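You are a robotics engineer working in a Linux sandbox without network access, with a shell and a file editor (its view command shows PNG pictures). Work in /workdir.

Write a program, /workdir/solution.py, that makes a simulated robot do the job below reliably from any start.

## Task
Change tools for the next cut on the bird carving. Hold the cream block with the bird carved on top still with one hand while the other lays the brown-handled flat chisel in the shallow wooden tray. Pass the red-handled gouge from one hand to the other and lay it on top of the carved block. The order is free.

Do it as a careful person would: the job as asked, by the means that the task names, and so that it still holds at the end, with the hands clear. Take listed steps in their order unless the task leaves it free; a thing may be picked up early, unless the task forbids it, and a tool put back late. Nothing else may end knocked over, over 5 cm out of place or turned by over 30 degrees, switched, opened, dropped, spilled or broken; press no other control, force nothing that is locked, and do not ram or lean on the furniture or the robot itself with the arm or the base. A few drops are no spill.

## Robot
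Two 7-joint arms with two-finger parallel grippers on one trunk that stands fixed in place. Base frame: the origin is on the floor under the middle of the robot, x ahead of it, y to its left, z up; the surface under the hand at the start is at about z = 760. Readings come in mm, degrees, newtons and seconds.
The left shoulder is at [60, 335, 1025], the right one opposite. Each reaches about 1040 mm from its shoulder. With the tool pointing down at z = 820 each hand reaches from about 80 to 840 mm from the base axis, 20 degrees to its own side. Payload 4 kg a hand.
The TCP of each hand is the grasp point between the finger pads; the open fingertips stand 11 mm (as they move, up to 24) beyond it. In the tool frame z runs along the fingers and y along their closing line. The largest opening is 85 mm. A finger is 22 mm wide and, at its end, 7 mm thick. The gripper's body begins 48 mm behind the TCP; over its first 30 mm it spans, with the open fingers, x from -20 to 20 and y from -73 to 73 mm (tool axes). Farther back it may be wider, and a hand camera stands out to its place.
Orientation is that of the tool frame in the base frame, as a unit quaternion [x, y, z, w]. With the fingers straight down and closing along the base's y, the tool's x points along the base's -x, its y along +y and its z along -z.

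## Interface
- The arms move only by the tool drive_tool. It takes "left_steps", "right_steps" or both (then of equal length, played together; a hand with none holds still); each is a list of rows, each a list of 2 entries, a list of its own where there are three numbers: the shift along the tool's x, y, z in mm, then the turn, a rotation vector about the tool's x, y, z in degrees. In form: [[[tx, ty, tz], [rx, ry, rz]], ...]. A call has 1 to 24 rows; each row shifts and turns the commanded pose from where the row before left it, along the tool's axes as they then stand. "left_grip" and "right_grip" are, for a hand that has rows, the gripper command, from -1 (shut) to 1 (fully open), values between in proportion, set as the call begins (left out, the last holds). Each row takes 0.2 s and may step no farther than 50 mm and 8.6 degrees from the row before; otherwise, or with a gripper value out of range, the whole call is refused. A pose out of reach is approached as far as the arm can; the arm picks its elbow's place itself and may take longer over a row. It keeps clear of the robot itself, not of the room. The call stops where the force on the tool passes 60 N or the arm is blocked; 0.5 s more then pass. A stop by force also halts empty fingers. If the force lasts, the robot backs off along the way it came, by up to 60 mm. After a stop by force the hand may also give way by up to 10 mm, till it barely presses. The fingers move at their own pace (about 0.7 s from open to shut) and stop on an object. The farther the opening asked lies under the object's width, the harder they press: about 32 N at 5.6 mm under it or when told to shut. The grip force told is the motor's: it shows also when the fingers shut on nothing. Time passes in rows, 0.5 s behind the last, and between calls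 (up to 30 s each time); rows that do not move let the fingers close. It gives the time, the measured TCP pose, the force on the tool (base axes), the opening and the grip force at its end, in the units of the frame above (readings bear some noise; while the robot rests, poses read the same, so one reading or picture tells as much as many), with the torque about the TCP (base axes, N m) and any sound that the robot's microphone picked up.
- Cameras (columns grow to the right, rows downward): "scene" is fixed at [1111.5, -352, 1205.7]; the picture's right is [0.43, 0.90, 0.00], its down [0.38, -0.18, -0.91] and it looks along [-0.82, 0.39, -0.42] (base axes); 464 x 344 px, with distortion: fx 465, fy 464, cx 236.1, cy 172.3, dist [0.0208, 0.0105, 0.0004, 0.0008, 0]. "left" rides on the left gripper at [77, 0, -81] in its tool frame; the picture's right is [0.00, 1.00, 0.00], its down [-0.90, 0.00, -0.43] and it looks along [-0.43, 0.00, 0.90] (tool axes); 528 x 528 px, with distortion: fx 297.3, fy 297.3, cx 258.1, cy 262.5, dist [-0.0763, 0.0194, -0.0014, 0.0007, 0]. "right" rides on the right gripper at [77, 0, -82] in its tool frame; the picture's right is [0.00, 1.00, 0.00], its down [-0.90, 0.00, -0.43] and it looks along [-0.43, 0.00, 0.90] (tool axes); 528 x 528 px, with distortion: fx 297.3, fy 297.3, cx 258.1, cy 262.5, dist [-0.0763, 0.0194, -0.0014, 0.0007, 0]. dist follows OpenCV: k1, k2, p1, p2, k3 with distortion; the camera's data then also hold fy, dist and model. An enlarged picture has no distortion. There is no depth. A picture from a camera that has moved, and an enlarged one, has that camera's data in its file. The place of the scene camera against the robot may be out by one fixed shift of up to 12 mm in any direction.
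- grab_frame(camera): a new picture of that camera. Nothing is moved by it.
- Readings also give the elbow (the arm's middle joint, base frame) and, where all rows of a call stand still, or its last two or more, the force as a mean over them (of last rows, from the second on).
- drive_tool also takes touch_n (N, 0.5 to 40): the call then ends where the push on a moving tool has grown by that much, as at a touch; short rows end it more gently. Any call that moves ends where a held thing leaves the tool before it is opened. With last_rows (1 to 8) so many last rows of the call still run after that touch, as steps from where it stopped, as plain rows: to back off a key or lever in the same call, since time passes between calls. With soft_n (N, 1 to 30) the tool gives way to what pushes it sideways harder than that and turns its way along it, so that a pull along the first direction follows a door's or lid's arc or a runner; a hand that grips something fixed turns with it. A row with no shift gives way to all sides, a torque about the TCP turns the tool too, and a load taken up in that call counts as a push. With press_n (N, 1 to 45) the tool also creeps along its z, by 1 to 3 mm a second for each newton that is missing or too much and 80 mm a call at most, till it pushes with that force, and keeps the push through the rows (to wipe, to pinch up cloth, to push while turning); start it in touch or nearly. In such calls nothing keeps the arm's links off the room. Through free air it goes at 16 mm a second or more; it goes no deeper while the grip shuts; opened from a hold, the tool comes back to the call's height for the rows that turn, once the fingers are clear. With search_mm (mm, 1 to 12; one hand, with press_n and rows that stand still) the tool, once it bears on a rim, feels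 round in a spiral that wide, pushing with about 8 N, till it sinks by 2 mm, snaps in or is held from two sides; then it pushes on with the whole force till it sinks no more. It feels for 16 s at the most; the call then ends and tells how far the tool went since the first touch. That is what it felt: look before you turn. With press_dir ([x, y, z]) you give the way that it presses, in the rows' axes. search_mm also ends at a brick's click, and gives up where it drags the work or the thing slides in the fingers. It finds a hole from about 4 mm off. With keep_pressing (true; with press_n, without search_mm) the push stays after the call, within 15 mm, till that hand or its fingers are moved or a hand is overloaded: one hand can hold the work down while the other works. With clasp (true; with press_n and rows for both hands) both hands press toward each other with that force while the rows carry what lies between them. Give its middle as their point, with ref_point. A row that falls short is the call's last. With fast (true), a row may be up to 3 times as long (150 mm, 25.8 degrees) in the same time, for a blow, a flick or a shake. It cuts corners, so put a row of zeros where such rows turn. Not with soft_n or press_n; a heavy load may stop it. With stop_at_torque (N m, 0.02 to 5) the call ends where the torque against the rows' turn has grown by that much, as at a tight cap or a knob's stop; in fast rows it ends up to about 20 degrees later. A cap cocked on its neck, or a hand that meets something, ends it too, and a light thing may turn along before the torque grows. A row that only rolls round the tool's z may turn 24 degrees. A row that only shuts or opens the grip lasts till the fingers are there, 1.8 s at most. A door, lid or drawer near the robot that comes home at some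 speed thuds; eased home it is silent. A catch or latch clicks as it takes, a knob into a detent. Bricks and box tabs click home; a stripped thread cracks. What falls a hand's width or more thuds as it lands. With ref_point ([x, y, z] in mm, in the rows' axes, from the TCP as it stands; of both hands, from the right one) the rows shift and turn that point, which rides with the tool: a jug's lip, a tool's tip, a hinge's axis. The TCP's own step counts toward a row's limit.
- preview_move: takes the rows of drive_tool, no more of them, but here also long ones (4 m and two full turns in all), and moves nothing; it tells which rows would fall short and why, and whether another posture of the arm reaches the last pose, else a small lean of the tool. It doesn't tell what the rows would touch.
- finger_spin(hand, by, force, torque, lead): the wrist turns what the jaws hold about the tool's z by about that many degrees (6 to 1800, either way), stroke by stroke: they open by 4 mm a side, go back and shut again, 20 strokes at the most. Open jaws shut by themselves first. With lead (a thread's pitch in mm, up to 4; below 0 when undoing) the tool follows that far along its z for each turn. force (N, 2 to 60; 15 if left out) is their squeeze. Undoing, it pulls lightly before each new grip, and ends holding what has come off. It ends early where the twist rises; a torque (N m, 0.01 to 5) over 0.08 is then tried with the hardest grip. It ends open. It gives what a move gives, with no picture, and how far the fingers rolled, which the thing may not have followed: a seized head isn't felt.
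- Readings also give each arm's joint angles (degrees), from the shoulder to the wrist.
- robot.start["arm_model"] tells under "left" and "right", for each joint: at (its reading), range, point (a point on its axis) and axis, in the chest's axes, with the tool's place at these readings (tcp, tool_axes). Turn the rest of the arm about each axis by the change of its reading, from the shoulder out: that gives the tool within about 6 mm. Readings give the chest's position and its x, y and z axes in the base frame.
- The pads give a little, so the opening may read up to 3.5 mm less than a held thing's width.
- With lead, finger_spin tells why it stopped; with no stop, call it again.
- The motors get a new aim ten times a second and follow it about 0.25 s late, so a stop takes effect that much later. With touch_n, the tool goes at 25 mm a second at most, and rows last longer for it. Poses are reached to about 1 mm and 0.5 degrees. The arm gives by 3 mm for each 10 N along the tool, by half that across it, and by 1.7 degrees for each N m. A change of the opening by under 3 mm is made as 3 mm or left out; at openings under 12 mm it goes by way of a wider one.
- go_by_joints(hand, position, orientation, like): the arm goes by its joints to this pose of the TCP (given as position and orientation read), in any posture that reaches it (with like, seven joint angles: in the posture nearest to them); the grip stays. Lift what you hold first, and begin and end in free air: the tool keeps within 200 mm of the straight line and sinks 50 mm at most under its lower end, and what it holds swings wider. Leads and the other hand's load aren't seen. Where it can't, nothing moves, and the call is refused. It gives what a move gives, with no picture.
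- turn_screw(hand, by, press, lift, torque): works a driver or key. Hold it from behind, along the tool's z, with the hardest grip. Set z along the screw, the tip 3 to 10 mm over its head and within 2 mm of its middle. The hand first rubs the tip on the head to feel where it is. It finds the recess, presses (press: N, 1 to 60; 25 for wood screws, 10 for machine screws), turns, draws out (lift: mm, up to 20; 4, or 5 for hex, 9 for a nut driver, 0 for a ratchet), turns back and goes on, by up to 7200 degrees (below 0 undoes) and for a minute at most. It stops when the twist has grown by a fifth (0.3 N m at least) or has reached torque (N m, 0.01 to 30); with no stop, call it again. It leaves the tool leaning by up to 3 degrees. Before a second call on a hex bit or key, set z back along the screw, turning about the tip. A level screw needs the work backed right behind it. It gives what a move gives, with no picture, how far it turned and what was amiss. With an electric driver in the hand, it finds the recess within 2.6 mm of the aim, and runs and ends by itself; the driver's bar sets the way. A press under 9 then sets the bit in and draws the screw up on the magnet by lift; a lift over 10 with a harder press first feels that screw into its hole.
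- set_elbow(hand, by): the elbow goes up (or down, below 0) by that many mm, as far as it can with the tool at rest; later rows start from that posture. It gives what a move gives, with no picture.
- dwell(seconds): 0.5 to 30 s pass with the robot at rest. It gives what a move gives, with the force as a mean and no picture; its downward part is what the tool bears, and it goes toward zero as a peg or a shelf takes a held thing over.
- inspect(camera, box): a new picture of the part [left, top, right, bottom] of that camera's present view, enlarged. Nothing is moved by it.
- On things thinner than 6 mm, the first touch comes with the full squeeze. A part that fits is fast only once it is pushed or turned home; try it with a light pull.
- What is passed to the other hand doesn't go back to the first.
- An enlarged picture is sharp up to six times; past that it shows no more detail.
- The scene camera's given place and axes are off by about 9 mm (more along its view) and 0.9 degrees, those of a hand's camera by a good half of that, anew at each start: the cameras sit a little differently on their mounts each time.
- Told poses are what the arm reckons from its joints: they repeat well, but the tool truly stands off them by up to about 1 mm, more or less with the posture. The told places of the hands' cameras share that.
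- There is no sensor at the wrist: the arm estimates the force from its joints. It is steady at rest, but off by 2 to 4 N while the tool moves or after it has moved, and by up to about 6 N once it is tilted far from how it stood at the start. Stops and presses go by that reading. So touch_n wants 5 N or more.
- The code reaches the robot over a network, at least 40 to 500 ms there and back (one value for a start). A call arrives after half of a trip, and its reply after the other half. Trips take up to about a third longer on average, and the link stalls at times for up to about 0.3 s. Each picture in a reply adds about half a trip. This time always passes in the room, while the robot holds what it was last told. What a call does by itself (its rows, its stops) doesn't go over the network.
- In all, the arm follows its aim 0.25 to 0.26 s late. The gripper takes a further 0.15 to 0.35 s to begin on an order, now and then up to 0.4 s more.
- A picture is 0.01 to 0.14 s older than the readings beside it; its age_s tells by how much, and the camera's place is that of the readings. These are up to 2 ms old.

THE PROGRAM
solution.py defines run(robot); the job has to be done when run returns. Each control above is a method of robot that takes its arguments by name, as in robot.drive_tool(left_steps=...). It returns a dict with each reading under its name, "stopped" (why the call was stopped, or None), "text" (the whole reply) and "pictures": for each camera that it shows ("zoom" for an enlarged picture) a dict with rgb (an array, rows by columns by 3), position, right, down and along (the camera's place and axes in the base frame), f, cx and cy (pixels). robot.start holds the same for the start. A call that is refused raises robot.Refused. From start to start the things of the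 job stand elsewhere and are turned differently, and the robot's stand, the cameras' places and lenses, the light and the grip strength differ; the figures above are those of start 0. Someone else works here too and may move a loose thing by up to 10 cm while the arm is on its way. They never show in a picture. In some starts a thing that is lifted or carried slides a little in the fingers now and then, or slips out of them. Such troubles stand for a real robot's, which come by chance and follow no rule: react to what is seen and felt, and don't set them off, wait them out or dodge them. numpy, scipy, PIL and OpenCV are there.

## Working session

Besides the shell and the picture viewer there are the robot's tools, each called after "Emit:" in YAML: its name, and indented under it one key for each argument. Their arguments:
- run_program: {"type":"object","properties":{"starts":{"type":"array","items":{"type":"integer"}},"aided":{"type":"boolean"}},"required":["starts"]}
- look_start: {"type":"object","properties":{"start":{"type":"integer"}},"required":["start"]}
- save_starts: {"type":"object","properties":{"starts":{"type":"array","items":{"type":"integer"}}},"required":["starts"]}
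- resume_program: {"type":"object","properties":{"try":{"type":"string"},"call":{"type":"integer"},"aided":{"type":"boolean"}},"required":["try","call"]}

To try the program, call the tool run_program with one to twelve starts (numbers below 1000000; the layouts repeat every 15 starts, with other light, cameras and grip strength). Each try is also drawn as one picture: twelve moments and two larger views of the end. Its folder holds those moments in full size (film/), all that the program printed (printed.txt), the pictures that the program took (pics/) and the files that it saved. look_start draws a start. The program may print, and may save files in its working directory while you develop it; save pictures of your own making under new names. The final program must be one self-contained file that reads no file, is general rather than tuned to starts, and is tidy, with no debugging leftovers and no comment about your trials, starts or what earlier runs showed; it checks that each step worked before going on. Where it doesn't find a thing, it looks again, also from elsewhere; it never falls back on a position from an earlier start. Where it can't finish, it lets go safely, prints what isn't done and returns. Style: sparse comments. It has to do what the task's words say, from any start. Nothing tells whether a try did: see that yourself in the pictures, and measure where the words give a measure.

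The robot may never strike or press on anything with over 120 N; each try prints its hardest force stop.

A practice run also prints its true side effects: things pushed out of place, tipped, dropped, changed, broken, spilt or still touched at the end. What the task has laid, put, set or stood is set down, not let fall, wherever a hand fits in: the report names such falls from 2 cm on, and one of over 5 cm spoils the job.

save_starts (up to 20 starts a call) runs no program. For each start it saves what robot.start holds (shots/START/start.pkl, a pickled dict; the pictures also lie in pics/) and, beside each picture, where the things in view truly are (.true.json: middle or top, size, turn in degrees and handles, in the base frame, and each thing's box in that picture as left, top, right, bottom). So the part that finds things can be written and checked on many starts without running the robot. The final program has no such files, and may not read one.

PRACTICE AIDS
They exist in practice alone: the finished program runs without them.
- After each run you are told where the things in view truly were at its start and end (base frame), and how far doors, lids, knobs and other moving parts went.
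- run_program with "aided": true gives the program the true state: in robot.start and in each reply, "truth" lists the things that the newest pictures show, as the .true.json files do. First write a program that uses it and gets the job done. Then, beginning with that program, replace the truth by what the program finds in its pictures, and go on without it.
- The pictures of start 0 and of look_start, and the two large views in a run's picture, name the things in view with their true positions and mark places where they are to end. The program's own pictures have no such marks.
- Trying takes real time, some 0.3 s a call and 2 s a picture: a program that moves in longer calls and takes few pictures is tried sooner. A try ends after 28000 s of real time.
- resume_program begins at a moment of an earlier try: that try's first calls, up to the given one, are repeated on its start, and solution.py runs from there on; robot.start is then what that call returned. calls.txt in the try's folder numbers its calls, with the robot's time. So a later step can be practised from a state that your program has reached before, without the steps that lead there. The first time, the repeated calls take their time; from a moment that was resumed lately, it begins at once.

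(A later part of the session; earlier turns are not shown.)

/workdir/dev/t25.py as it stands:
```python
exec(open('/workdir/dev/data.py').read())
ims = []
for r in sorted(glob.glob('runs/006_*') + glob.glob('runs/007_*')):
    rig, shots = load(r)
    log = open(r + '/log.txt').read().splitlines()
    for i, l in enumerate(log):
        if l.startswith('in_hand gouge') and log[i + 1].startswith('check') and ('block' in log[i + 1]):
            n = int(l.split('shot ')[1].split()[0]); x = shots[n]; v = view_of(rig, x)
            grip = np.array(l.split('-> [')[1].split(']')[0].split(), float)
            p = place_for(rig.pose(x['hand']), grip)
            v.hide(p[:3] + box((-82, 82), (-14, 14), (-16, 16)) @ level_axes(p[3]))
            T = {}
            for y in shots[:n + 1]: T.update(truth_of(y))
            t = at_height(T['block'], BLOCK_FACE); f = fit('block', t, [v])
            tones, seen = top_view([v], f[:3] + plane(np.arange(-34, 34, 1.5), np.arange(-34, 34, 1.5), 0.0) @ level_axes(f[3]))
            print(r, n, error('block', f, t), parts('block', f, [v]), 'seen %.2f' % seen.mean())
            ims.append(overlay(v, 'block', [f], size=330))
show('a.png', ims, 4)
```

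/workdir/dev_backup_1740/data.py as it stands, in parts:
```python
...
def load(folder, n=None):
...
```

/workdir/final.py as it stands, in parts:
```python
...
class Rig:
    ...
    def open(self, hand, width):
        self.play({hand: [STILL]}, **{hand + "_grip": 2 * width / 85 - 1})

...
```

```bash
cd /workdir; head -30 runs/011_start23/log.txt | cut -c1-200; echo; sed -n 20,50p runs/011_start23/calls.txt | cut -c1-200; echo ======; grep -v "^search [twg]" runs/011_start18/log.txt | head -90 | cut -c1-180
```

```text
calibrate {'left': array([-5.4, -7. , -0.5,  5.1,  0.8,  5. ]), 'right': array([  1.8,  -2.2,   0.9,   3.6,   6.7, -10.4])} (1.2s)
tour t 26.5 shots 12 (1.5s)
search block q 0.97 [ 736.4 -199.4  818.     8.     0. ] err [-0.5 -0.4  0.   0.   0. ] (1.7s)
search tray q 0.97 [ 403.  -141.8  782.     9.6    0. ] err [-0.8  1.   0.  -0.4  0. ] (3.1s)
search wide gouge q 0.83 [394.5 -95.4 773.5 191.6   0. ] err [-0.9 -1.5 -2.5 -0.4  0. ] (4.7s)
search chisel q 0.73 [609.5  21.7 771.5 334.6  -1. ] err [ 0.1  0.9  0.5 -0.4 -1. ] (15.6s)
search gouge q 0.90 [447.   80.5 770.5 181.2   0. ] err [ 0.  -0.5 -0.5  0.2  0. ] (14.2s)
plan_chisel holder right hold [ 733.3 -199.9  835.4    8.   -12. ] 1.05 grip [-12.   0.   0.  15.] 0.97 late False lift 830 (0.8s)
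check block q 0.99 [ 737.5 -199.8  818.     8.     0. ] err [-1.  -1.4  0.   0.   0. ] shot 12 (0.0s)
check block q 0.91 [ 737.5 -199.8  818.     8.4    0. ] err [-1.  -1.4  0.   0.4  0. ] shot 13 (0.0s)
   stopped drive_tool stopped in row 7 (right hand): the force on the tool changed by as much as was asked; the commanded pose now lies on the row's line, as far along as the tool got t 73.6
feel right touched True at [ 735.5 -200.5  838.1    8.7  -12.4] aim [ 734.3 -200.3  821.4    8.4  -12. ] width 69.0 (0.0s)
keep_holding 14.5 N (0.0s)
check chisel q 0.65 [608.3  21.8 770.5 335.    0. ] err [-0.9  0.4 -0.5  0.   0. ] shot 14 (1.4s)
check chisel q 0.65 [608.3  21.8 770.5 335.8   0. ] err [-0.9  0.4 -0.5  0.8  0. ] shot 15 (0.0s)
feel left touched False at [597.2  26.6 785.3 -24.2  -0.1] aim [597.4  26.7 785.5 335.8   0. ] width 48.4 (0.0s)
   stopped drive_tool stopped in row 3 (left hand): the held thing left the tool; the commanded pose is now the measured one t 96.1
   stopped go_by_joints stopped (right hand): the held thing left the tool; the commanded pose is now the measured one t 111.3
   sound None t 111.3
   sound None t 112.5
recover t 123.9 (0.0s)
tour t 144.2 shots 28 (0.4s)
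search block q 0.28 [ 751.2 -535.9  818.     6.4    0. ] err [-82.1 333.7   0.    2.4   0. ] (1.7s)
search tray q 0.97 [ 402.9 -141.3  782.     9.6    0. ] err [-0.8  0.5  0.  -0.4  0. ] (0.0s)
search wide gouge q 0.83 [394.1 -96.  775.5 191.2  -1. ] err [-0.4 -1.  -0.5 -0.8 -1. ] (0.3s)
search chisel q 0.70 [607.7  39.4 770.5 326.2  -2. ] err [-0.5  0.2 -0.5 -0.8 -2. ] (12.3s)
search gouge q 0.89 [447.   80.5 769.5 181.2   0. ] err [ 0.  -0.5 -1.5  0.2  0. ] (0.3s)
tour t 179.7 shots 40 (0.4s)
search block q 0.35 [ 742.5 -511.5  818.    -0.8    0. ] err [-106.9  326.7    0.    -4.8    0. ] (2.2s)
search tray q 0.96 [ 402.9 -141.3  782.     9.6    0. ] err [-0.8  0.5  0.  -0.4  0. ] (0.1s)

20 27.1 s grab_frame
21 58.8 s drive_tool
22 68.4 s go_by_joints
23 68.6 s grab_frame
24 70.1 s drive_tool
25 70.3 s grab_frame
26 71.4 s drive_tool
27 73.6 s drive_tool
28 76.0 s drive_tool
29 77.5 s drive_tool
30 86.4 s go_by_joints
31 86.7 s grab_frame
32 89.5 s drive_tool
33 89.8 s grab_frame
34 91.0 s drive_tool
35 92.9 s drive_tool
36 94.5 s drive_tool
37 96.1 s drive_tool
38 97.5 s drive_tool
39 99.4 s drive_tool
40 100.8 s drive_tool
41 102.2 s drive_tool
42 103.7 s drive_tool
43 111.3 s go_by_joints
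44 112.5 s drive_tool
45 121.5 s go_by_joints
46 123.9 s go_by_joints
47 125.8 s drive_tool
48 126.0 s grab_frame
49 126.4 s grab_frame
50 128.3 s drive_tool
======
calibrate {'left': array([ 1.8,  3.8, -6.2, -2.9, -1.7,  4.7]), 'right': array([ 1.7, -1.1,  4.3,  2. , -4.2,  2.5])} (1.1s)
tour t 31.9 shots 12 (1.5s)
search block q 0.97 [596.  203.5 818.   87.    0. ] err [ 0.6 -1.   0.   0.   0. ] (1.7s)
search chisel q 0.80 [557.3  70.9 772.5 335.   -2. ] err [-1.5 -0.8  1.5  0.  -2. ] (15.8s)
plan_chisel holder left hold [596.5 213.  836.9 267.  -38. ] 0.84 grip [-12.    0.   12.   16.9] 0.73 late False lift 832 (1.6s)
check block q 0.96 [596.5 203.4 818.   86.6   0. ] err [ 0.6 -0.5  0.  -0.4  0. ] shot 12 (0.0s)
check block q 0.81 [596.5 203.9 818.   87.    0. ] err [ 0.1 -0.5  0.   0.   0. ] shot 13 (0.0s)
   stopped drive_tool stopped in row 8 (left hand): the force on the tool changed by as much as was asked; the commanded pose now lies on the row's line, as far along as the tool g
feel left touched True at [597.3 213.6 835.8 -93.  -37.8] aim [597.  213.4 822.9 267.  -38. ] width 72.3 (0.0s)
keep_holding 11.3 N (0.0s)
check chisel q 0.63 [559.1  71.1 770.5 335.4   0. ] err [ 0.   0.2 -0.5  0.4  0. ] shot 14 (1.4s)
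check chisel q 0.62 [559.1  71.1 770.5 335.4   0. ] err [ 0.   0.2 -0.5  0.4  0. ] shot 15 (1.4s)
feel right touched False at [551.1  74.5 787.  -24.7  12. ] aim [551.4  74.7 787.1 335.4  12. ] width 48.5 (0.0s)
   stopped drive_tool stopped in row 3 (right hand): the held thing left the tool; the commanded pose is now the measured one t 100.3
recover t 125.7 (0.0s)
tour t 144.4 shots 28 (0.3s)
search block q 0.97 [595.4 203.  818.   87.    0. ] err [ 1.1 -1.5  0.   0.   0. ] (0.0s)
search chisel q 0.68 [556.3  96.4 770.5 322.6  -3. ] err [-0.5 -2.3 -0.5 -2.4 -3. ] (14.7s)
plan_chisel holder left hold [595.9 212.5 836.9 267.  -38. ] 0.84 grip [ 9.   0.  12.  16.9] 0.48 late False lift 832 (1.7s)
check block q 0.92 [596.5 203.4 818.   87.    0. ] err [ 0.6 -0.5  0.   0.   0. ] shot 28 (0.0s)
check block q 0.81 [596.5 203.9 818.   87.4   0. ] err [ 0.1 -0.5  0.   0.4  0. ] shot 29 (0.0s)
   stopped drive_tool stopped in row 8 (left hand): the force on the tool changed by as much as was asked; the commanded pose now lies on the row's line, as far along as the tool g
feel left touched True at [599.1 214.1 837.7 -92.6 -37.8] aim [596.9 213.4 822.9 267.4 -38. ] width 63.7 (0.0s)
keep_holding 12.1 N (0.0s)
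check chisel q 0.44 [557.5  98.  770.5 323.4   0. ] err [-0.4 -0.3 -0.5 -1.6  0. ] shot 30 (1.3s)
check chisel q 0.41 [557.6  97.3 770.5 323.    0. ] err [ 0.1 -0.8 -0.5 -2.   0. ] shot 31 (1.4s)
feel right touched False at [567.9  90.2 787.1 -36.9  11.9] aim [567.6  89.8 787.1 323.   12. ] width 47.5 (0.0s)
   stopped drive_tool stopped in row 1 (left hand): the held thing left the tool; the commanded pose is now the measured one t 198.2
   stopped drive_tool stopped in row 6 (left hand): the held thing left the tool; the commanded pose is now the measured one t 201.8
   stopped drive_tool stopped in row 4 (left hand): the held thing left the tool; the commanded pose is now the measured one t 203.6
   stopped drive_tool stopped in row 13 (right hand): the force on the tool changed by as much as was asked; the commanded pose now lies on the row's line, as far along as the tool
feel right touched True at [556.5  85.2 789.  -37.3  12.1] aim [557.3  85.4 770.  -37.3  12.1] width 21.1 (0.0s)
   stopped drive_tool stopped in row 1 (left hand): the held thing left the tool; the commanded pose is now the measured one t 207.9
   stopped drive_tool stopped in row 3 (left hand): the held thing left the tool; the commanded pose is now the measured one t 211.7
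put_back TROUBLE the right hand did not get there: stopped in row 3 (left hand): the held thing left the tool; the commanded pose is now the measured one
   stopped drive_tool stopped in row 2 (left hand): the held thing left the tool; the commanded pose is now the measured one t 212.6
recover t 233.4 (0.0s)
tour t 253.3 shots 44 (0.3s)
search block q 0.97 [588.  204.6 818.   95.8   0. ] err [ 0.2 -1.1  0.  -0.2  0. ] (0.0s)
search chisel q 0.66 [545.2  91.8 772.5 321.2   0. ] err [-0.7 -2.1  1.5 -1.8  0. ] (13.4s)
plan_chisel holder left hold [587.  214.1 836.9 275.8 -38. ] 0.84 grip [-12.    0.   24.   18.6] 0.56 late False lift 832 (1.8s)
check block q 0.92 [588.5 204.2 818.   95.8   0. ] err [ 0.7 -0.6  0.  -0.2  0. ] shot 44 (0.0s)
check block q 0.81 [588.4 205.2 818.   95.4   0. ] err [-0.3 -0.6  0.  -0.6  0. ] shot 45 (0.0s)
   stopped drive_tool stopped in row 8 (left hand): the force on the tool changed by as much as was asked; the commanded pose now lies on the row's line, as far along as the tool g
feel left touched True at [587.8 214.8 836.  -84.5 -37.8] aim [587.5 214.6 822.9 275.4 -38. ] width 71.9 (0.0s)
keep_holding 13.5 N (0.0s)
check chisel q 0.39 [548.2  93.9 770.5 324.4   0. ] err [ 0.4  1.4 -0.5  1.4  0. ] shot 46 (1.4s)
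check chisel q 0.40 [547.5  93.8 770.5 324.8   0. ] err [-0.1  0.9 -0.5  1.8  0. ] shot 47 (1.4s)
feel right touched False at [544.1  96.7 787.5 -35.2  24.1] aim [543.9  96.3 787.5 324.8  24. ] width 43.2 (0.0s)
   stopped drive_tool stopped in row 7 (right hand): the held thing left the tool; the commanded pose is now the measured one t 308.9
recover t 334.6 (0.0s)
tour t 353.6 shots 60 (0.3s)
search block q 0.96 [588.  204.2 818.   95.8   0. ] err [ 0.7 -1.1  0.  -0.2  0. ] (0.0s)
search chisel q 0.78 [469.6  72.3 771.5 326.6   0. ] err [ 0.  -0.8  0.5 -0.4  0. ] (14.0s)
plan_chisel holder left hold [591.2 204.5 835.4 365.8  12. ] 1.00 grip [-12. 180.   0.  15.] 1.01 late False lift 830 (1.8s)
check block q 0.96 [589.  204.8 818.   96.2   0. ] err [ 0.2 -0.1  0.   0.2  0. ] shot 60 (0.0s)
check block q 0.68 [588.4 205.2 818.   93.8   0. ] err [-0.3 -0.6  0.  -2.2  0. ] shot 61 (0.0s)
   stopped drive_tool stopped in row 8 (left hand): the force on the tool changed by as much as was asked; the commanded pose now lies on the row's line, as far along as the tool g
feel left touched True at [592.9 205.6 837.    3.6  11.6] aim [591.6 205.4 821.4 363.8  12. ] width 69.6 (0.0s)
   stopped drive_tool stopped in row 2 (left hand): the held thing left the tool; the commanded pose is now the measured one t 386.6
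keep_holding 13.7 N (0.0s)
   stopped drive_tool stopped in row 1 (left hand): the held thing left the tool; the commanded pose is now the measured one t 390.8
   stopped go_by_joints stopped (left hand): the held thing left the tool; the commanded pose is now the measured one t 394.7
   stopped drive_tool stopped in row 3 (left hand): the held thing left the tool; the commanded pose is now the measured one t 395.8
recover t 412.4 (0.0s)
tour t 430.7 shots 74 (0.4s)
search block q 0.96 [586.  203.1 818.   96.2   0. ] err [ 0.8 -1.1  0.   0.2  0. ] (0.1s)
search chisel q 0.78 [469.6  72.3 771.5 326.6   1. ] err [ 0.  -0.8  0.5 -0.4  1. ] (0.3s)
plan_chisel holder left hold [589.2 203.4 835.4 366.2  12. ] 1.01 grip [-12. 180.   0.  15.] 1.01 late False lift 830 (1.8s)
check block q 0.97 [587.  203.2 818.   96.2   0. ] err [ 0.8 -0.1  0.   0.2  0. ] shot 74 (0.0s)
check block q 0.64 [587.  203.2 818.   96.6   0. ] err [ 0.8 -0.1  0.   0.6  0. ] shot 75 (0.3s)
   stopped drive_tool stopped in row 7 (left hand): the force on the tool changed by as much as was asked; the commanded pose now lies on the row's line, as far along as the tool g
feel left touched True at [590.9 203.4 836.6   6.7  12. ] aim [590.2 203.5 821.4 366.6  12. ] width 72.3 (0.0s)
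keep_holding 14.4 N (0.0s)
check chisel q 0.78 [470.8  73.2 770.5 326.6   0. ] err [ 0.6  0.7 -0.5 -0.4  0. ] shot 76 (0.0s)
check chisel q 0.70 [470.8  73.2 770.5 326.6   0. ] err [ 0.6  0.7 -0.5 -0.4  0. ] shot 77 (0.0s)
feel right touched False at [460.5  79.9 784.9 146.6  -0.2] aim [460.8  79.8 785.5 506.6   0. ] width 47.5 (0.0s)
in_hand chisel [-12. 180.   0.  15.] -> [-12. 180.   0.  15.] [316.9  -4.5 815.1 -50.1   0. ] err [ 1.   0.4  0.1 -0.1  0. ] shot 78 (0.0s)
check tray q 0.81 [329.1   7.9 782.  130.    0. ] err [0.5 0.8 0.  0.  0. ] shot 78 (0.0s)
keep_holding 14.6 N (0.0s)
   stopped drive_tool stopped in row 11 (right hand): the force on the tool changed by as much as was asked; the commanded pose now lies on the row's line, as far along as the tool
feel right touched True at [307.7   5.5 790.3 130.2  -0.1] aim [307.8   5.6 780.5 490.    0. ] width 21.1 (0.0s)
   stopped drive_tool stopped in row 3 (left hand): the held thing left the tool; the commanded pose is now the measured one t 477.3
   sound None t 483.0
tour t 509.6 shots 91 (0.3s)
search block q 0.96 [563.5 253.3 818.   38.4   0. ] err [ 0.2 -0.8  0.   0.4  0. ] (1.7s)
search chisel q 0.80 [315.   -4.6 777.5 310.4   1. ] err [-0.2 -1.1  1.5  0.4  1. ] (0.4s)
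plan_pass giver right grip [ 9.   0.  18.  17.8] 0.68 at [580.  -14.5 831.9 -90.   18. ] take [-55.  180.   24.   15.6] 0.84 (1.9s)
check gouge q 0.91 [413.3 203.2 770.5 210.    0. ] err [-0.3 -0.  -0.5  0.   0. ] shot 91 (0.0s)
check gouge q 0.88 [413.3 203.2 770.5 210.4   0. ] err [-0.3 -0.  -0.5  0.4  0. ] shot 92 (0.0s)
```

View /workdir/runs/011_start23/film.png

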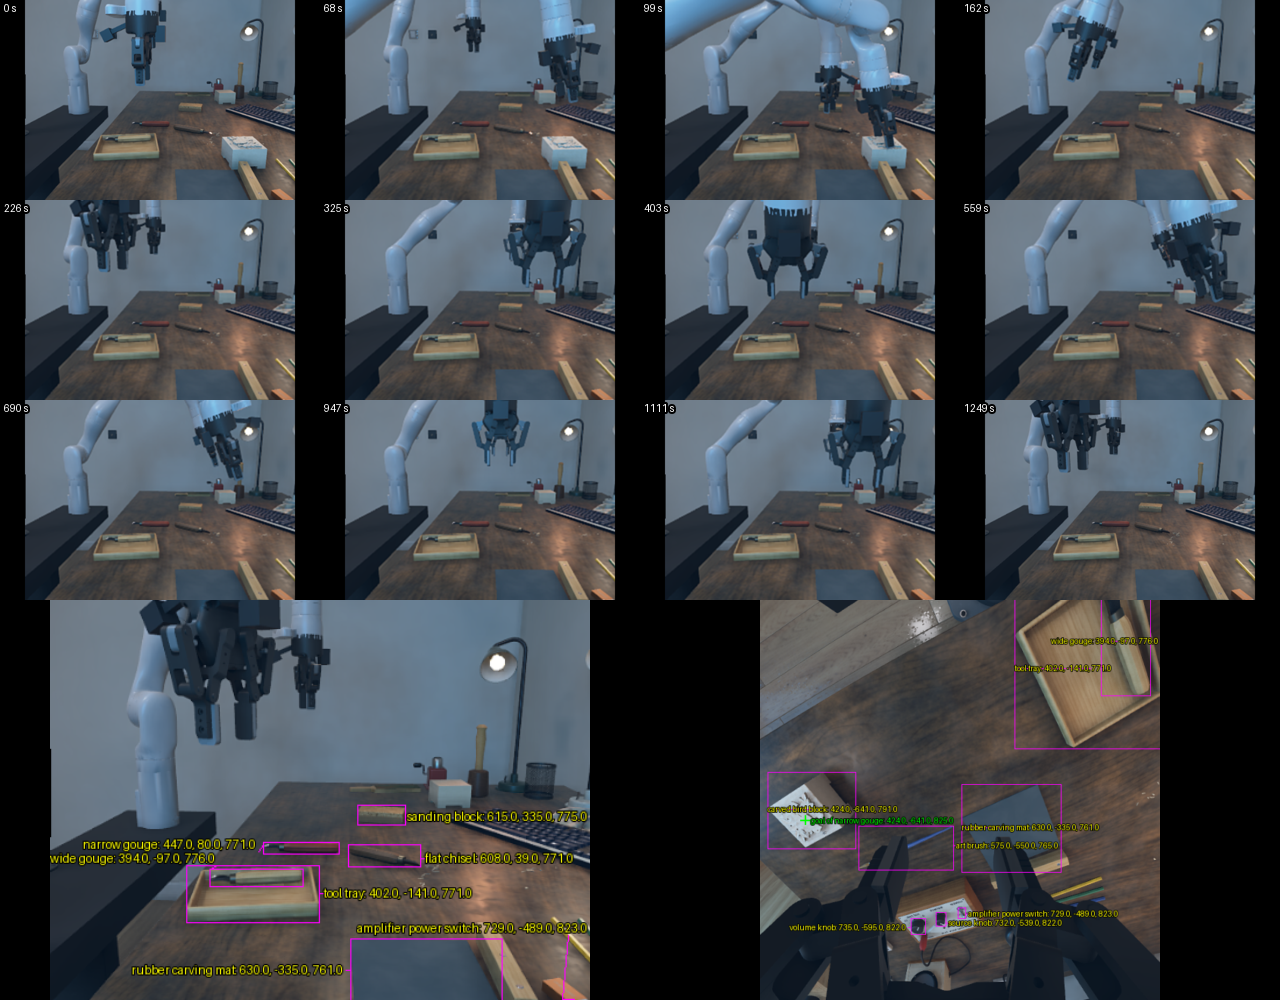

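```bash
cd /workdir && cat > dev/t27.py <<'EOF'
import pickle, sys, numpy as np
for r in sys.argv[1:]:
    D = pickle.load(open(r + '/shots.pkl', 'rb')); seen = {}
    print(r)
    for i, x in enumerate(D['shots']):
        for t in x['truth']:
            if 'chip' in t['name'] or 'shaving' in t['name']:
                key = (t['name'], tuple(t['centre']))
                seen.setdefault(key, []).append((i, x['now']['time']))
                last = t
    for k, v in seen.items(): print('  ', k, 'first', v[0], 'last', v[-1], len(v))
print(last)
EOF
python dev/t27.py runs/011_start18 runs/011_start23 runs/011_start27; grep -v "^search [twb]" runs/011_start27/log.txt | cut -c1-180
```

```text
runs/011_start18
   ('wood chip', (640.0, 70.0, 761.0)) first (2, 17.4) last (103, 611.2) 69
   ('wood chip', (647.0, 43.0, 761.0)) first (2, 17.4) last (101, 607.6) 50
   ('wood chip', (630.0, 26.0, 761.0)) first (2, 17.4) last (100, 607.6) 44
   ('wood chip', (648.0, 52.0, 761.0)) first (3, 17.4) last (101, 607.6) 46
   ('wood chip', (651.0, 61.0, 761.0)) first (4, 21.6) last (101, 607.6) 34
   ('wood chip', (802.0, 55.0, 761.0)) first (13, 70.2) last (94, 554.1) 6
   ('wood chip', (815.0, 60.0, 761.0)) first (13, 70.2) last (93, 554.1) 7
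   ('wood chip', (825.0, 68.0, 761.0)) first (13, 70.2) last (47, 299.1) 5
   ('wood chip', (655.0, 72.0, 761.0)) first (14, 89.0) last (78, 467.2) 11
   ('wood chip', (619.0, 9.0, 760.0)) first (14, 89.0) last (94, 554.1) 7
   ('wood chip', (614.0, -15.0, 760.0)) first (14, 89.0) last (96, 602.1) 9
   ('wood chip', (618.0, -18.0, 761.0)) first (14, 89.0) last (96, 602.1) 9
   ('wood chip', (603.0, -33.0, 760.0)) first (14, 89.0) last (96, 602.1) 7
   ('wood chip', (622.0, -46.0, 760.0)) first (14, 89.0) last (101, 607.6) 9
   ('wood chip', (635.0, 63.0, 760.0)) first (15, 91.9) last (32, 235.5) 4
   ('wood chip', (593.0, -6.0, 760.0)) first (15, 91.9) last (32, 235.5) 4
   ('wood chip', (617.0, -26.0, 760.0)) first (15, 91.9) last (32, 235.5) 5
   ('wood chip', (834.0, 65.0, 761.0)) first (45, 278.3) last (46, 296.3) 2
   ('wood chip', (621.0, 62.0, 760.0)) first (47, 299.1) last (48, 336.7) 2
   ('wood chip', (559.0, 175.0, 816.0)) first (77, 458.2) last (77, 458.2) 1
runs/011_start23
   ('wood chip', (680.0, -24.0, 761.0)) first (2, 10.5) last (513, 1230.2) 174
   ('wood chip', (690.0, 20.0, 761.0)) first (2, 10.5) last (513, 1230.2) 153
   ('wood chip', (669.0, -41.0, 760.0)) first (5, 14.7) last (478, 1158.4) 29
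   ('wood chip', (697.0, -7.0, 761.0)) first (12, 68.4) last (513, 1230.2) 135
   ('wood chip', (698.0, 2.0, 761.0)) first (12, 68.4) last (513, 1230.2) 111
   ('wood chip', (852.0, 5.0, 761.0)) first (12, 68.4) last (12, 68.4) 1
   ('wood chip', (865.0, 10.0, 761.0)) first (12, 68.4) last (12, 68.4) 1
   ('wood chip', (672.0, -96.0, 760.0)) first (13, 70.1) last (16, 125.8) 4
   ('wood chip', (668.0, -68.0, 761.0)) first (13, 70.1) last (16, 125.8) 4
   ('wood chip', (834.0, -69.0, 760.0)) first (13, 70.1) last (14, 86.4) 2
   ('wood chip', (643.0, -56.0, 760.0)) first (15, 89.5) last (15, 89.5) 1
   ('wood chip', (701.0, 11.0, 761.0)) first (15, 89.5) last (15, 89.5) 1
   ('wood chip', (705.0, 22.0, 761.0)) first (15, 89.5) last (15, 89.5) 1
   ('wood chip', (664.0, -65.0, 760.0)) first (15, 89.5) last (15, 89.5) 1
runs/011_start27
   ('wood chip', (680.0, -74.0, 761.0)) first (2, 23.5) last (82, 434.3) 52
   ('wood chip', (697.0, -57.0, 761.0)) first (2, 23.5) last (82, 434.3) 51
   ('wood chip', (690.0, -30.0, 761.0)) first (2, 23.5) last (80, 430.4) 41
   ('wood chip', (698.0, -48.0, 761.0)) first (5, 27.4) last (82, 434.3) 27
   ('wood chip', (672.0, -146.0, 760.0)) first (14, 74.4) last (27, 142.9) 4
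   ('wood chip', (701.0, -39.0, 761.0)) first (14, 74.4) last (74, 403.7) 9
   ('wood chip', (852.0, -45.0, 761.0)) first (24, 122.3) last (59, 317.5) 2
   ('wood chip', (669.0, -91.0, 760.0)) first (25, 123.9) last (75, 424.2) 7
   ('wood chip', (834.0, -119.0, 760.0)) first (25, 123.9) last (28, 155.7) 3
   ('wood chip', (668.0, -118.0, 761.0)) first (26, 140.1) last (27, 142.9) 2
   ('wood chip', (653.0, -133.0, 760.0)) first (27, 142.9) last (27, 142.9) 1
   ('wood chip', (667.0, -126.0, 760.0)) first (27, 142.9) last (27, 142.9) 1
   ('wood chip', (664.0, -115.0, 760.0)) first (27, 142.9) last (27, 142.9) 1
   ('wood chip', (643.0, -106.0, 760.0)) first (27, 142.9) last (27, 142.9) 1
{'name': 'wood chip', 'centre': [698.0, -48.0, 761.0], 'size': [7.0, 12.0, 2.0], 'yaw': -90.0, 'tilt': 0, 'foot_top_z': [760.0, 762.0]}
calibrate {'left': array([  1.5,  -0.7,   3.1, -11. ,   6.7,   2.1]), 'right': array([ 5.2,  3.6,  3.2, -0.6,  2. , -1.3])} (1.2s)
tour t 38.4 shots 12 (1.6s)
search chisel q 0.62 [607.8 -28.4 770.5 333.8   0. ] err [-1.3 -0.  -0.5 -1.2  0. ] (15.8s)
search gouge q 0.86 [ 507.3 -119.7  770.5    8.6    0. ] err [-0.5  1.4 -0.5  0.6  0. ] (14.9s)
tour t 86.7 shots 24 (0.4s)
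search chisel q 0.71 [607.1 -29.2 773.5 335.   -2. ] err [-1.7 -1.   2.5  0.  -2. ] (19.1s)
search gouge q 0.87 [ 507.  -119.9  771.5    8.6    0. ] err [-0.8  1.3  0.5  0.6  0. ] (18.6s)
plan_chisel holder right hold [ 656.2 -213.7  836.9  108.   -38. ] 0.82 grip [-12.   0.   0.  15.] 0.42 late False lift 830 (1.0s)
check block q 0.99 [ 653.6 -204.   818.    17.6    0. ] err [ 0.1 -1.1  0.  -0.4  0. ] shot 24 (0.0s)
check block q 0.83 [ 654.4 -204.8  818.    18.4    0. ] err [-0.4 -0.1  0.   0.4  0. ] shot 25 (0.0s)
   stopped drive_tool stopped in row 7 (right hand): the force on the tool changed by as much as was asked; the commanded pose now lies on the row's line, as far along as the tool 
feel right touched True at [ 658.3 -214.8  836.5  108.1  -37.8] aim [ 657.4 -213.8  822.9  108.4  -38. ] width 72.4 (0.0s)
keep_holding 13.7 N (0.0s)
check chisel q 0.62 [607.3 -31.  775.5 335.    0. ] err [-0.7 -2.5  4.5  0.   0. ] shot 26 (1.4s)
check chisel q 0.64 [608.  -30.7 775.5 335.4   0. ] err [-0.2 -2.   4.5  0.4  0. ] shot 27 (1.4s)
feel left touched False at [597.  -25.1 790.2 -24.6   0.1] aim [597.1 -25.7 790.5 335.4   0. ] width 48.4 (0.0s)
in_hand chisel [-12.   0.   0.  15.] -> [-12.   0.   0.  17.] [ 392.8 -261.3  812.1   12.7   -0.1] err [-0.1  0.8  3.1 -0.3 -0.1] shot 28 (0.0s)
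check tray q 0.64 [ 395.7 -279.1  782.    11.     0. ] err [-1.2  0.2  0.  -2.   0. ] shot 28 (0.6s)
keep_holding 12.9 N (0.0s)
   stopped drive_tool stopped in row 11 (left hand): the force on the tool changed by as much as was asked; the commanded pose now lies on the row's line, as far along as the tool 
feel left touched True at [ 380.2 -262.8  796.    11.1   -0. ] aim [ 380.4 -262.9  782.5   11.     0. ] width 21.2 (0.0s)
tour t 205.9 shots 41 (0.3s)
search chisel q 0.75 [ 391.6 -260.2  774.5   11.     0. ] err [-1.3  1.  -1.5  0.   0. ] (0.3s)
search gouge q 0.86 [ 507.  -119.9  770.5    8.6    0. ] err [-0.8  1.3 -0.5  0.6  0. ] (0.3s)
plan_pass giver left grip [-55.  180.   18.   17.8] 0.87 at [427.6  30.2 831.9 150.   18. ] take [ 9.   0.  24.  15.6] 0.79 (2.2s)
check gouge q 0.74 [ 505.3 -121.7  770.5    8.6    0. ] err [-2.8 -0.3 -0.5  0.6  0. ] shot 41 (0.0s)
check gouge q 0.59 [ 505.8 -122.1  770.5    8.6    0. ] err [-2.3 -0.8 -0.5  0.6  0. ] shot 42 (1.3s)
feel left touched False at [ 446.  -130.9  788.7 -171.3   17.7] aim [ 446.  -131.1  787.4  188.6   18. ] width 48.4 (0.0s)
recover t 233.5 (0.0s)
tour t 253.9 shots 55 (0.3s)
search chisel q 0.76 [ 391.6 -260.2  774.5   11.     0. ] err [-1.3  1.  -1.5  0.   0. ] (0.3s)
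search gouge q 0.86 [ 577.  -100.   772.5   10.     0. ] err [-0.9  1.1  1.5  0.   0. ] (14.2s)
plan_pass giver left grip [-55.  180.   18.   17.8] 0.86 at [427.6  30.2 831.9 150.   18. ] take [ 9.   0.  24.  15.6] 0.79 (2.1s)
check gouge q 0.82 [ 575.7 -101.8  770.5    9.6    0. ] err [-2.4 -0.4 -0.5 -0.4  0. ] shot 55 (0.0s)
check gouge q 0.67 [ 575.7 -101.8  770.5    9.6    0. ] err [-2.4 -0.4 -0.5 -0.4  0. ] shot 56 (0.0s)
feel left touched False at [ 515.6 -111.5  787.  -170.5   17.4] aim [ 516.1 -111.9  787.4  189.6   18. ] width 48.0 (0.0s)
in_hand gouge [-55.  180.   18.   17.8] -> [-56.5 180.   18.   17.8] [481.3  -0.9 815.2 -30.2  -0. ] err [-0.6 -0.3 -0.8 -0.2 -0. ] shot 58 (0.0s)
feel right touched False at [493.   -7.5 828.8 -30.3  23.9] aim [493.3  -7.9 829.4 -30.2  24. ] width 48.4 (0.0s)
in_hand gouge [ 7.5  0.  24.  15.6] -> [ 9.   0.  24.  15.6] [ 645.6 -206.5  866.6  -72.6   -0.5] err [-2.5  0.3 -0.4  0.4 -0.5] shot 59 (0.0s)
check TROUBLE the block is not seen where it was
   stopped drive_tool stopped in row 13 (right hand): the force on the tool changed by as much as was asked; the commanded pose now lies on the row's line, as far along as the tool
feel right touched True at [492.9  -7.5 786.9 -30.3  23.9] aim [492.6  -7.3 770.  -30.3  24. ] width 21.2 (0.0s)
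put_back right (0.0s)
recover t 342.6 (0.0s)
tour t 363.0 shots 72 (0.3s)
search chisel q 0.76 [ 392.  -259.6  775.5   11.     0. ] err [-0.8  1.5 -0.5  0.   0. ] (0.3s)
search gouge q 0.86 [481.1  -2.1 771.5 329.6   0. ] err [-0.7 -0.5  0.5 -0.4  0. ] (13.5s)
check gouge q 0.86 [481.   -0.3 770.5 330.4   0. ] err [-1.7  1.  -0.5  0.4  0. ] shot 72 (0.0s)
check gouge q 0.88 [481.2  -1.  770.5 330.    0. ] err [-1.2  0.5 -0.5  0.   0. ] shot 73 (0.0s)
feel right touched False at [470.5   4.5 785.6 -30.4   0. ] aim [470.8   5.  785.5 330.    0. ] width 48.0 (0.0s)
in_hand gouge [-12.   0.   0.  15.] -> [-12.   0.   0.  15.] [ 646.2 -204.4  868.4  -27.3   -0.1] err [-1.4  1.1  0.4 -0.3 -0.1] shot 74 (0.0s)
check block q 0.78 [ 646.9 -206.2  818.    17.6    0. ] err [0.2 0.2 0.  0.6 0. ] shot 74 (0.0s)
   stopped drive_tool stopped in row 11 (right hand): the force on the tool changed by as much as was asked; the commanded pose now lies on the row's line, as far along as the tool
feel right touched True at [ 637.1 -201.3  847.7  -27.4   -0.4] aim [ 636.3 -200.7  837.5  -27.3    0. ] width 21.2 (0.0s)
tour t 441.5 shots 87 (0.4s)
search chisel q 0.76 [ 392.1 -260.1  775.5   11.     0. ] err [-0.8  1.  -0.5  0.   0. ] (0.4s)
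search gouge q 0.92 [ 648.3 -206.9  832.5  -26.9    0. ] err [-1.2  0.6  0.5  0.1  0. ] (0.3s)
end t 441.5 cpu 138
```

```bash
cd /workdir && sed -i "s#glob.glob('runs/006_\*') + glob.glob('runs/007_\*')#glob.glob(sys.argv[1])#" dev/t25.py && python dev/t25.py 'runs/011_*'
```

```text
runs/011_start18 95 [ 1.  -0.5  0.   0.4  0. ] edges [0.0, 0.96, 0.91, 0.0] sight [0.0, 1.0, 1.0, 0.0] clearness 0.81 looks 0.60 seen 0.00
runs/011_start21 33 [-0.4  1.5  0.   0.   0. ] edges [0.0, 0.77, 0.9, 0.77] sight [0.0, 0.25, 1.0, 0.25] clearness 0.76 looks 1.00 seen 0.08
runs/011_start25 33 [ 0.5 -1.5  0.  -1.2  0. ] edges [0.84, 0.95, 0.77, 0.0] sight [1.0, 1.0, 0.25, 0.0] clearness 0.82 looks 1.00 seen 0.04
runs/011_start27 59 [-0.  -1.   0.  -1.2  0. ] edges [0.92, 0.91, 0.0, 0.0] sight [0.75, 0.5, 0.0, 0.0] clearness 0.00 looks 1.00 seen 0.07
runs/011_start27 74 [0.  0.  0.  0.4 0. ] edges [0.85, 0.96, 0.93, 0.87] sight [0.25, 0.5, 0.5, 0.25] clearness 0.78 looks 1.00 seen 0.24
runs/011_start39 33 [-0.5  1.5  0.   0.4  0. ] edges [0.95, 0.0, 0.0, 0.9] sight [1.0, 0.0, 0.0, 1.0] clearness 0.80 looks 0.60 seen 0.02
runs/011_start43 33 [ 0.5 -0.   0.  -0.8  0. ] edges [0.91, 0.85, 0.0, 0.75] sight [1.0, 0.25, 0.0, 0.5] clearness 0.79 looks 1.00 seen 0.08
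```

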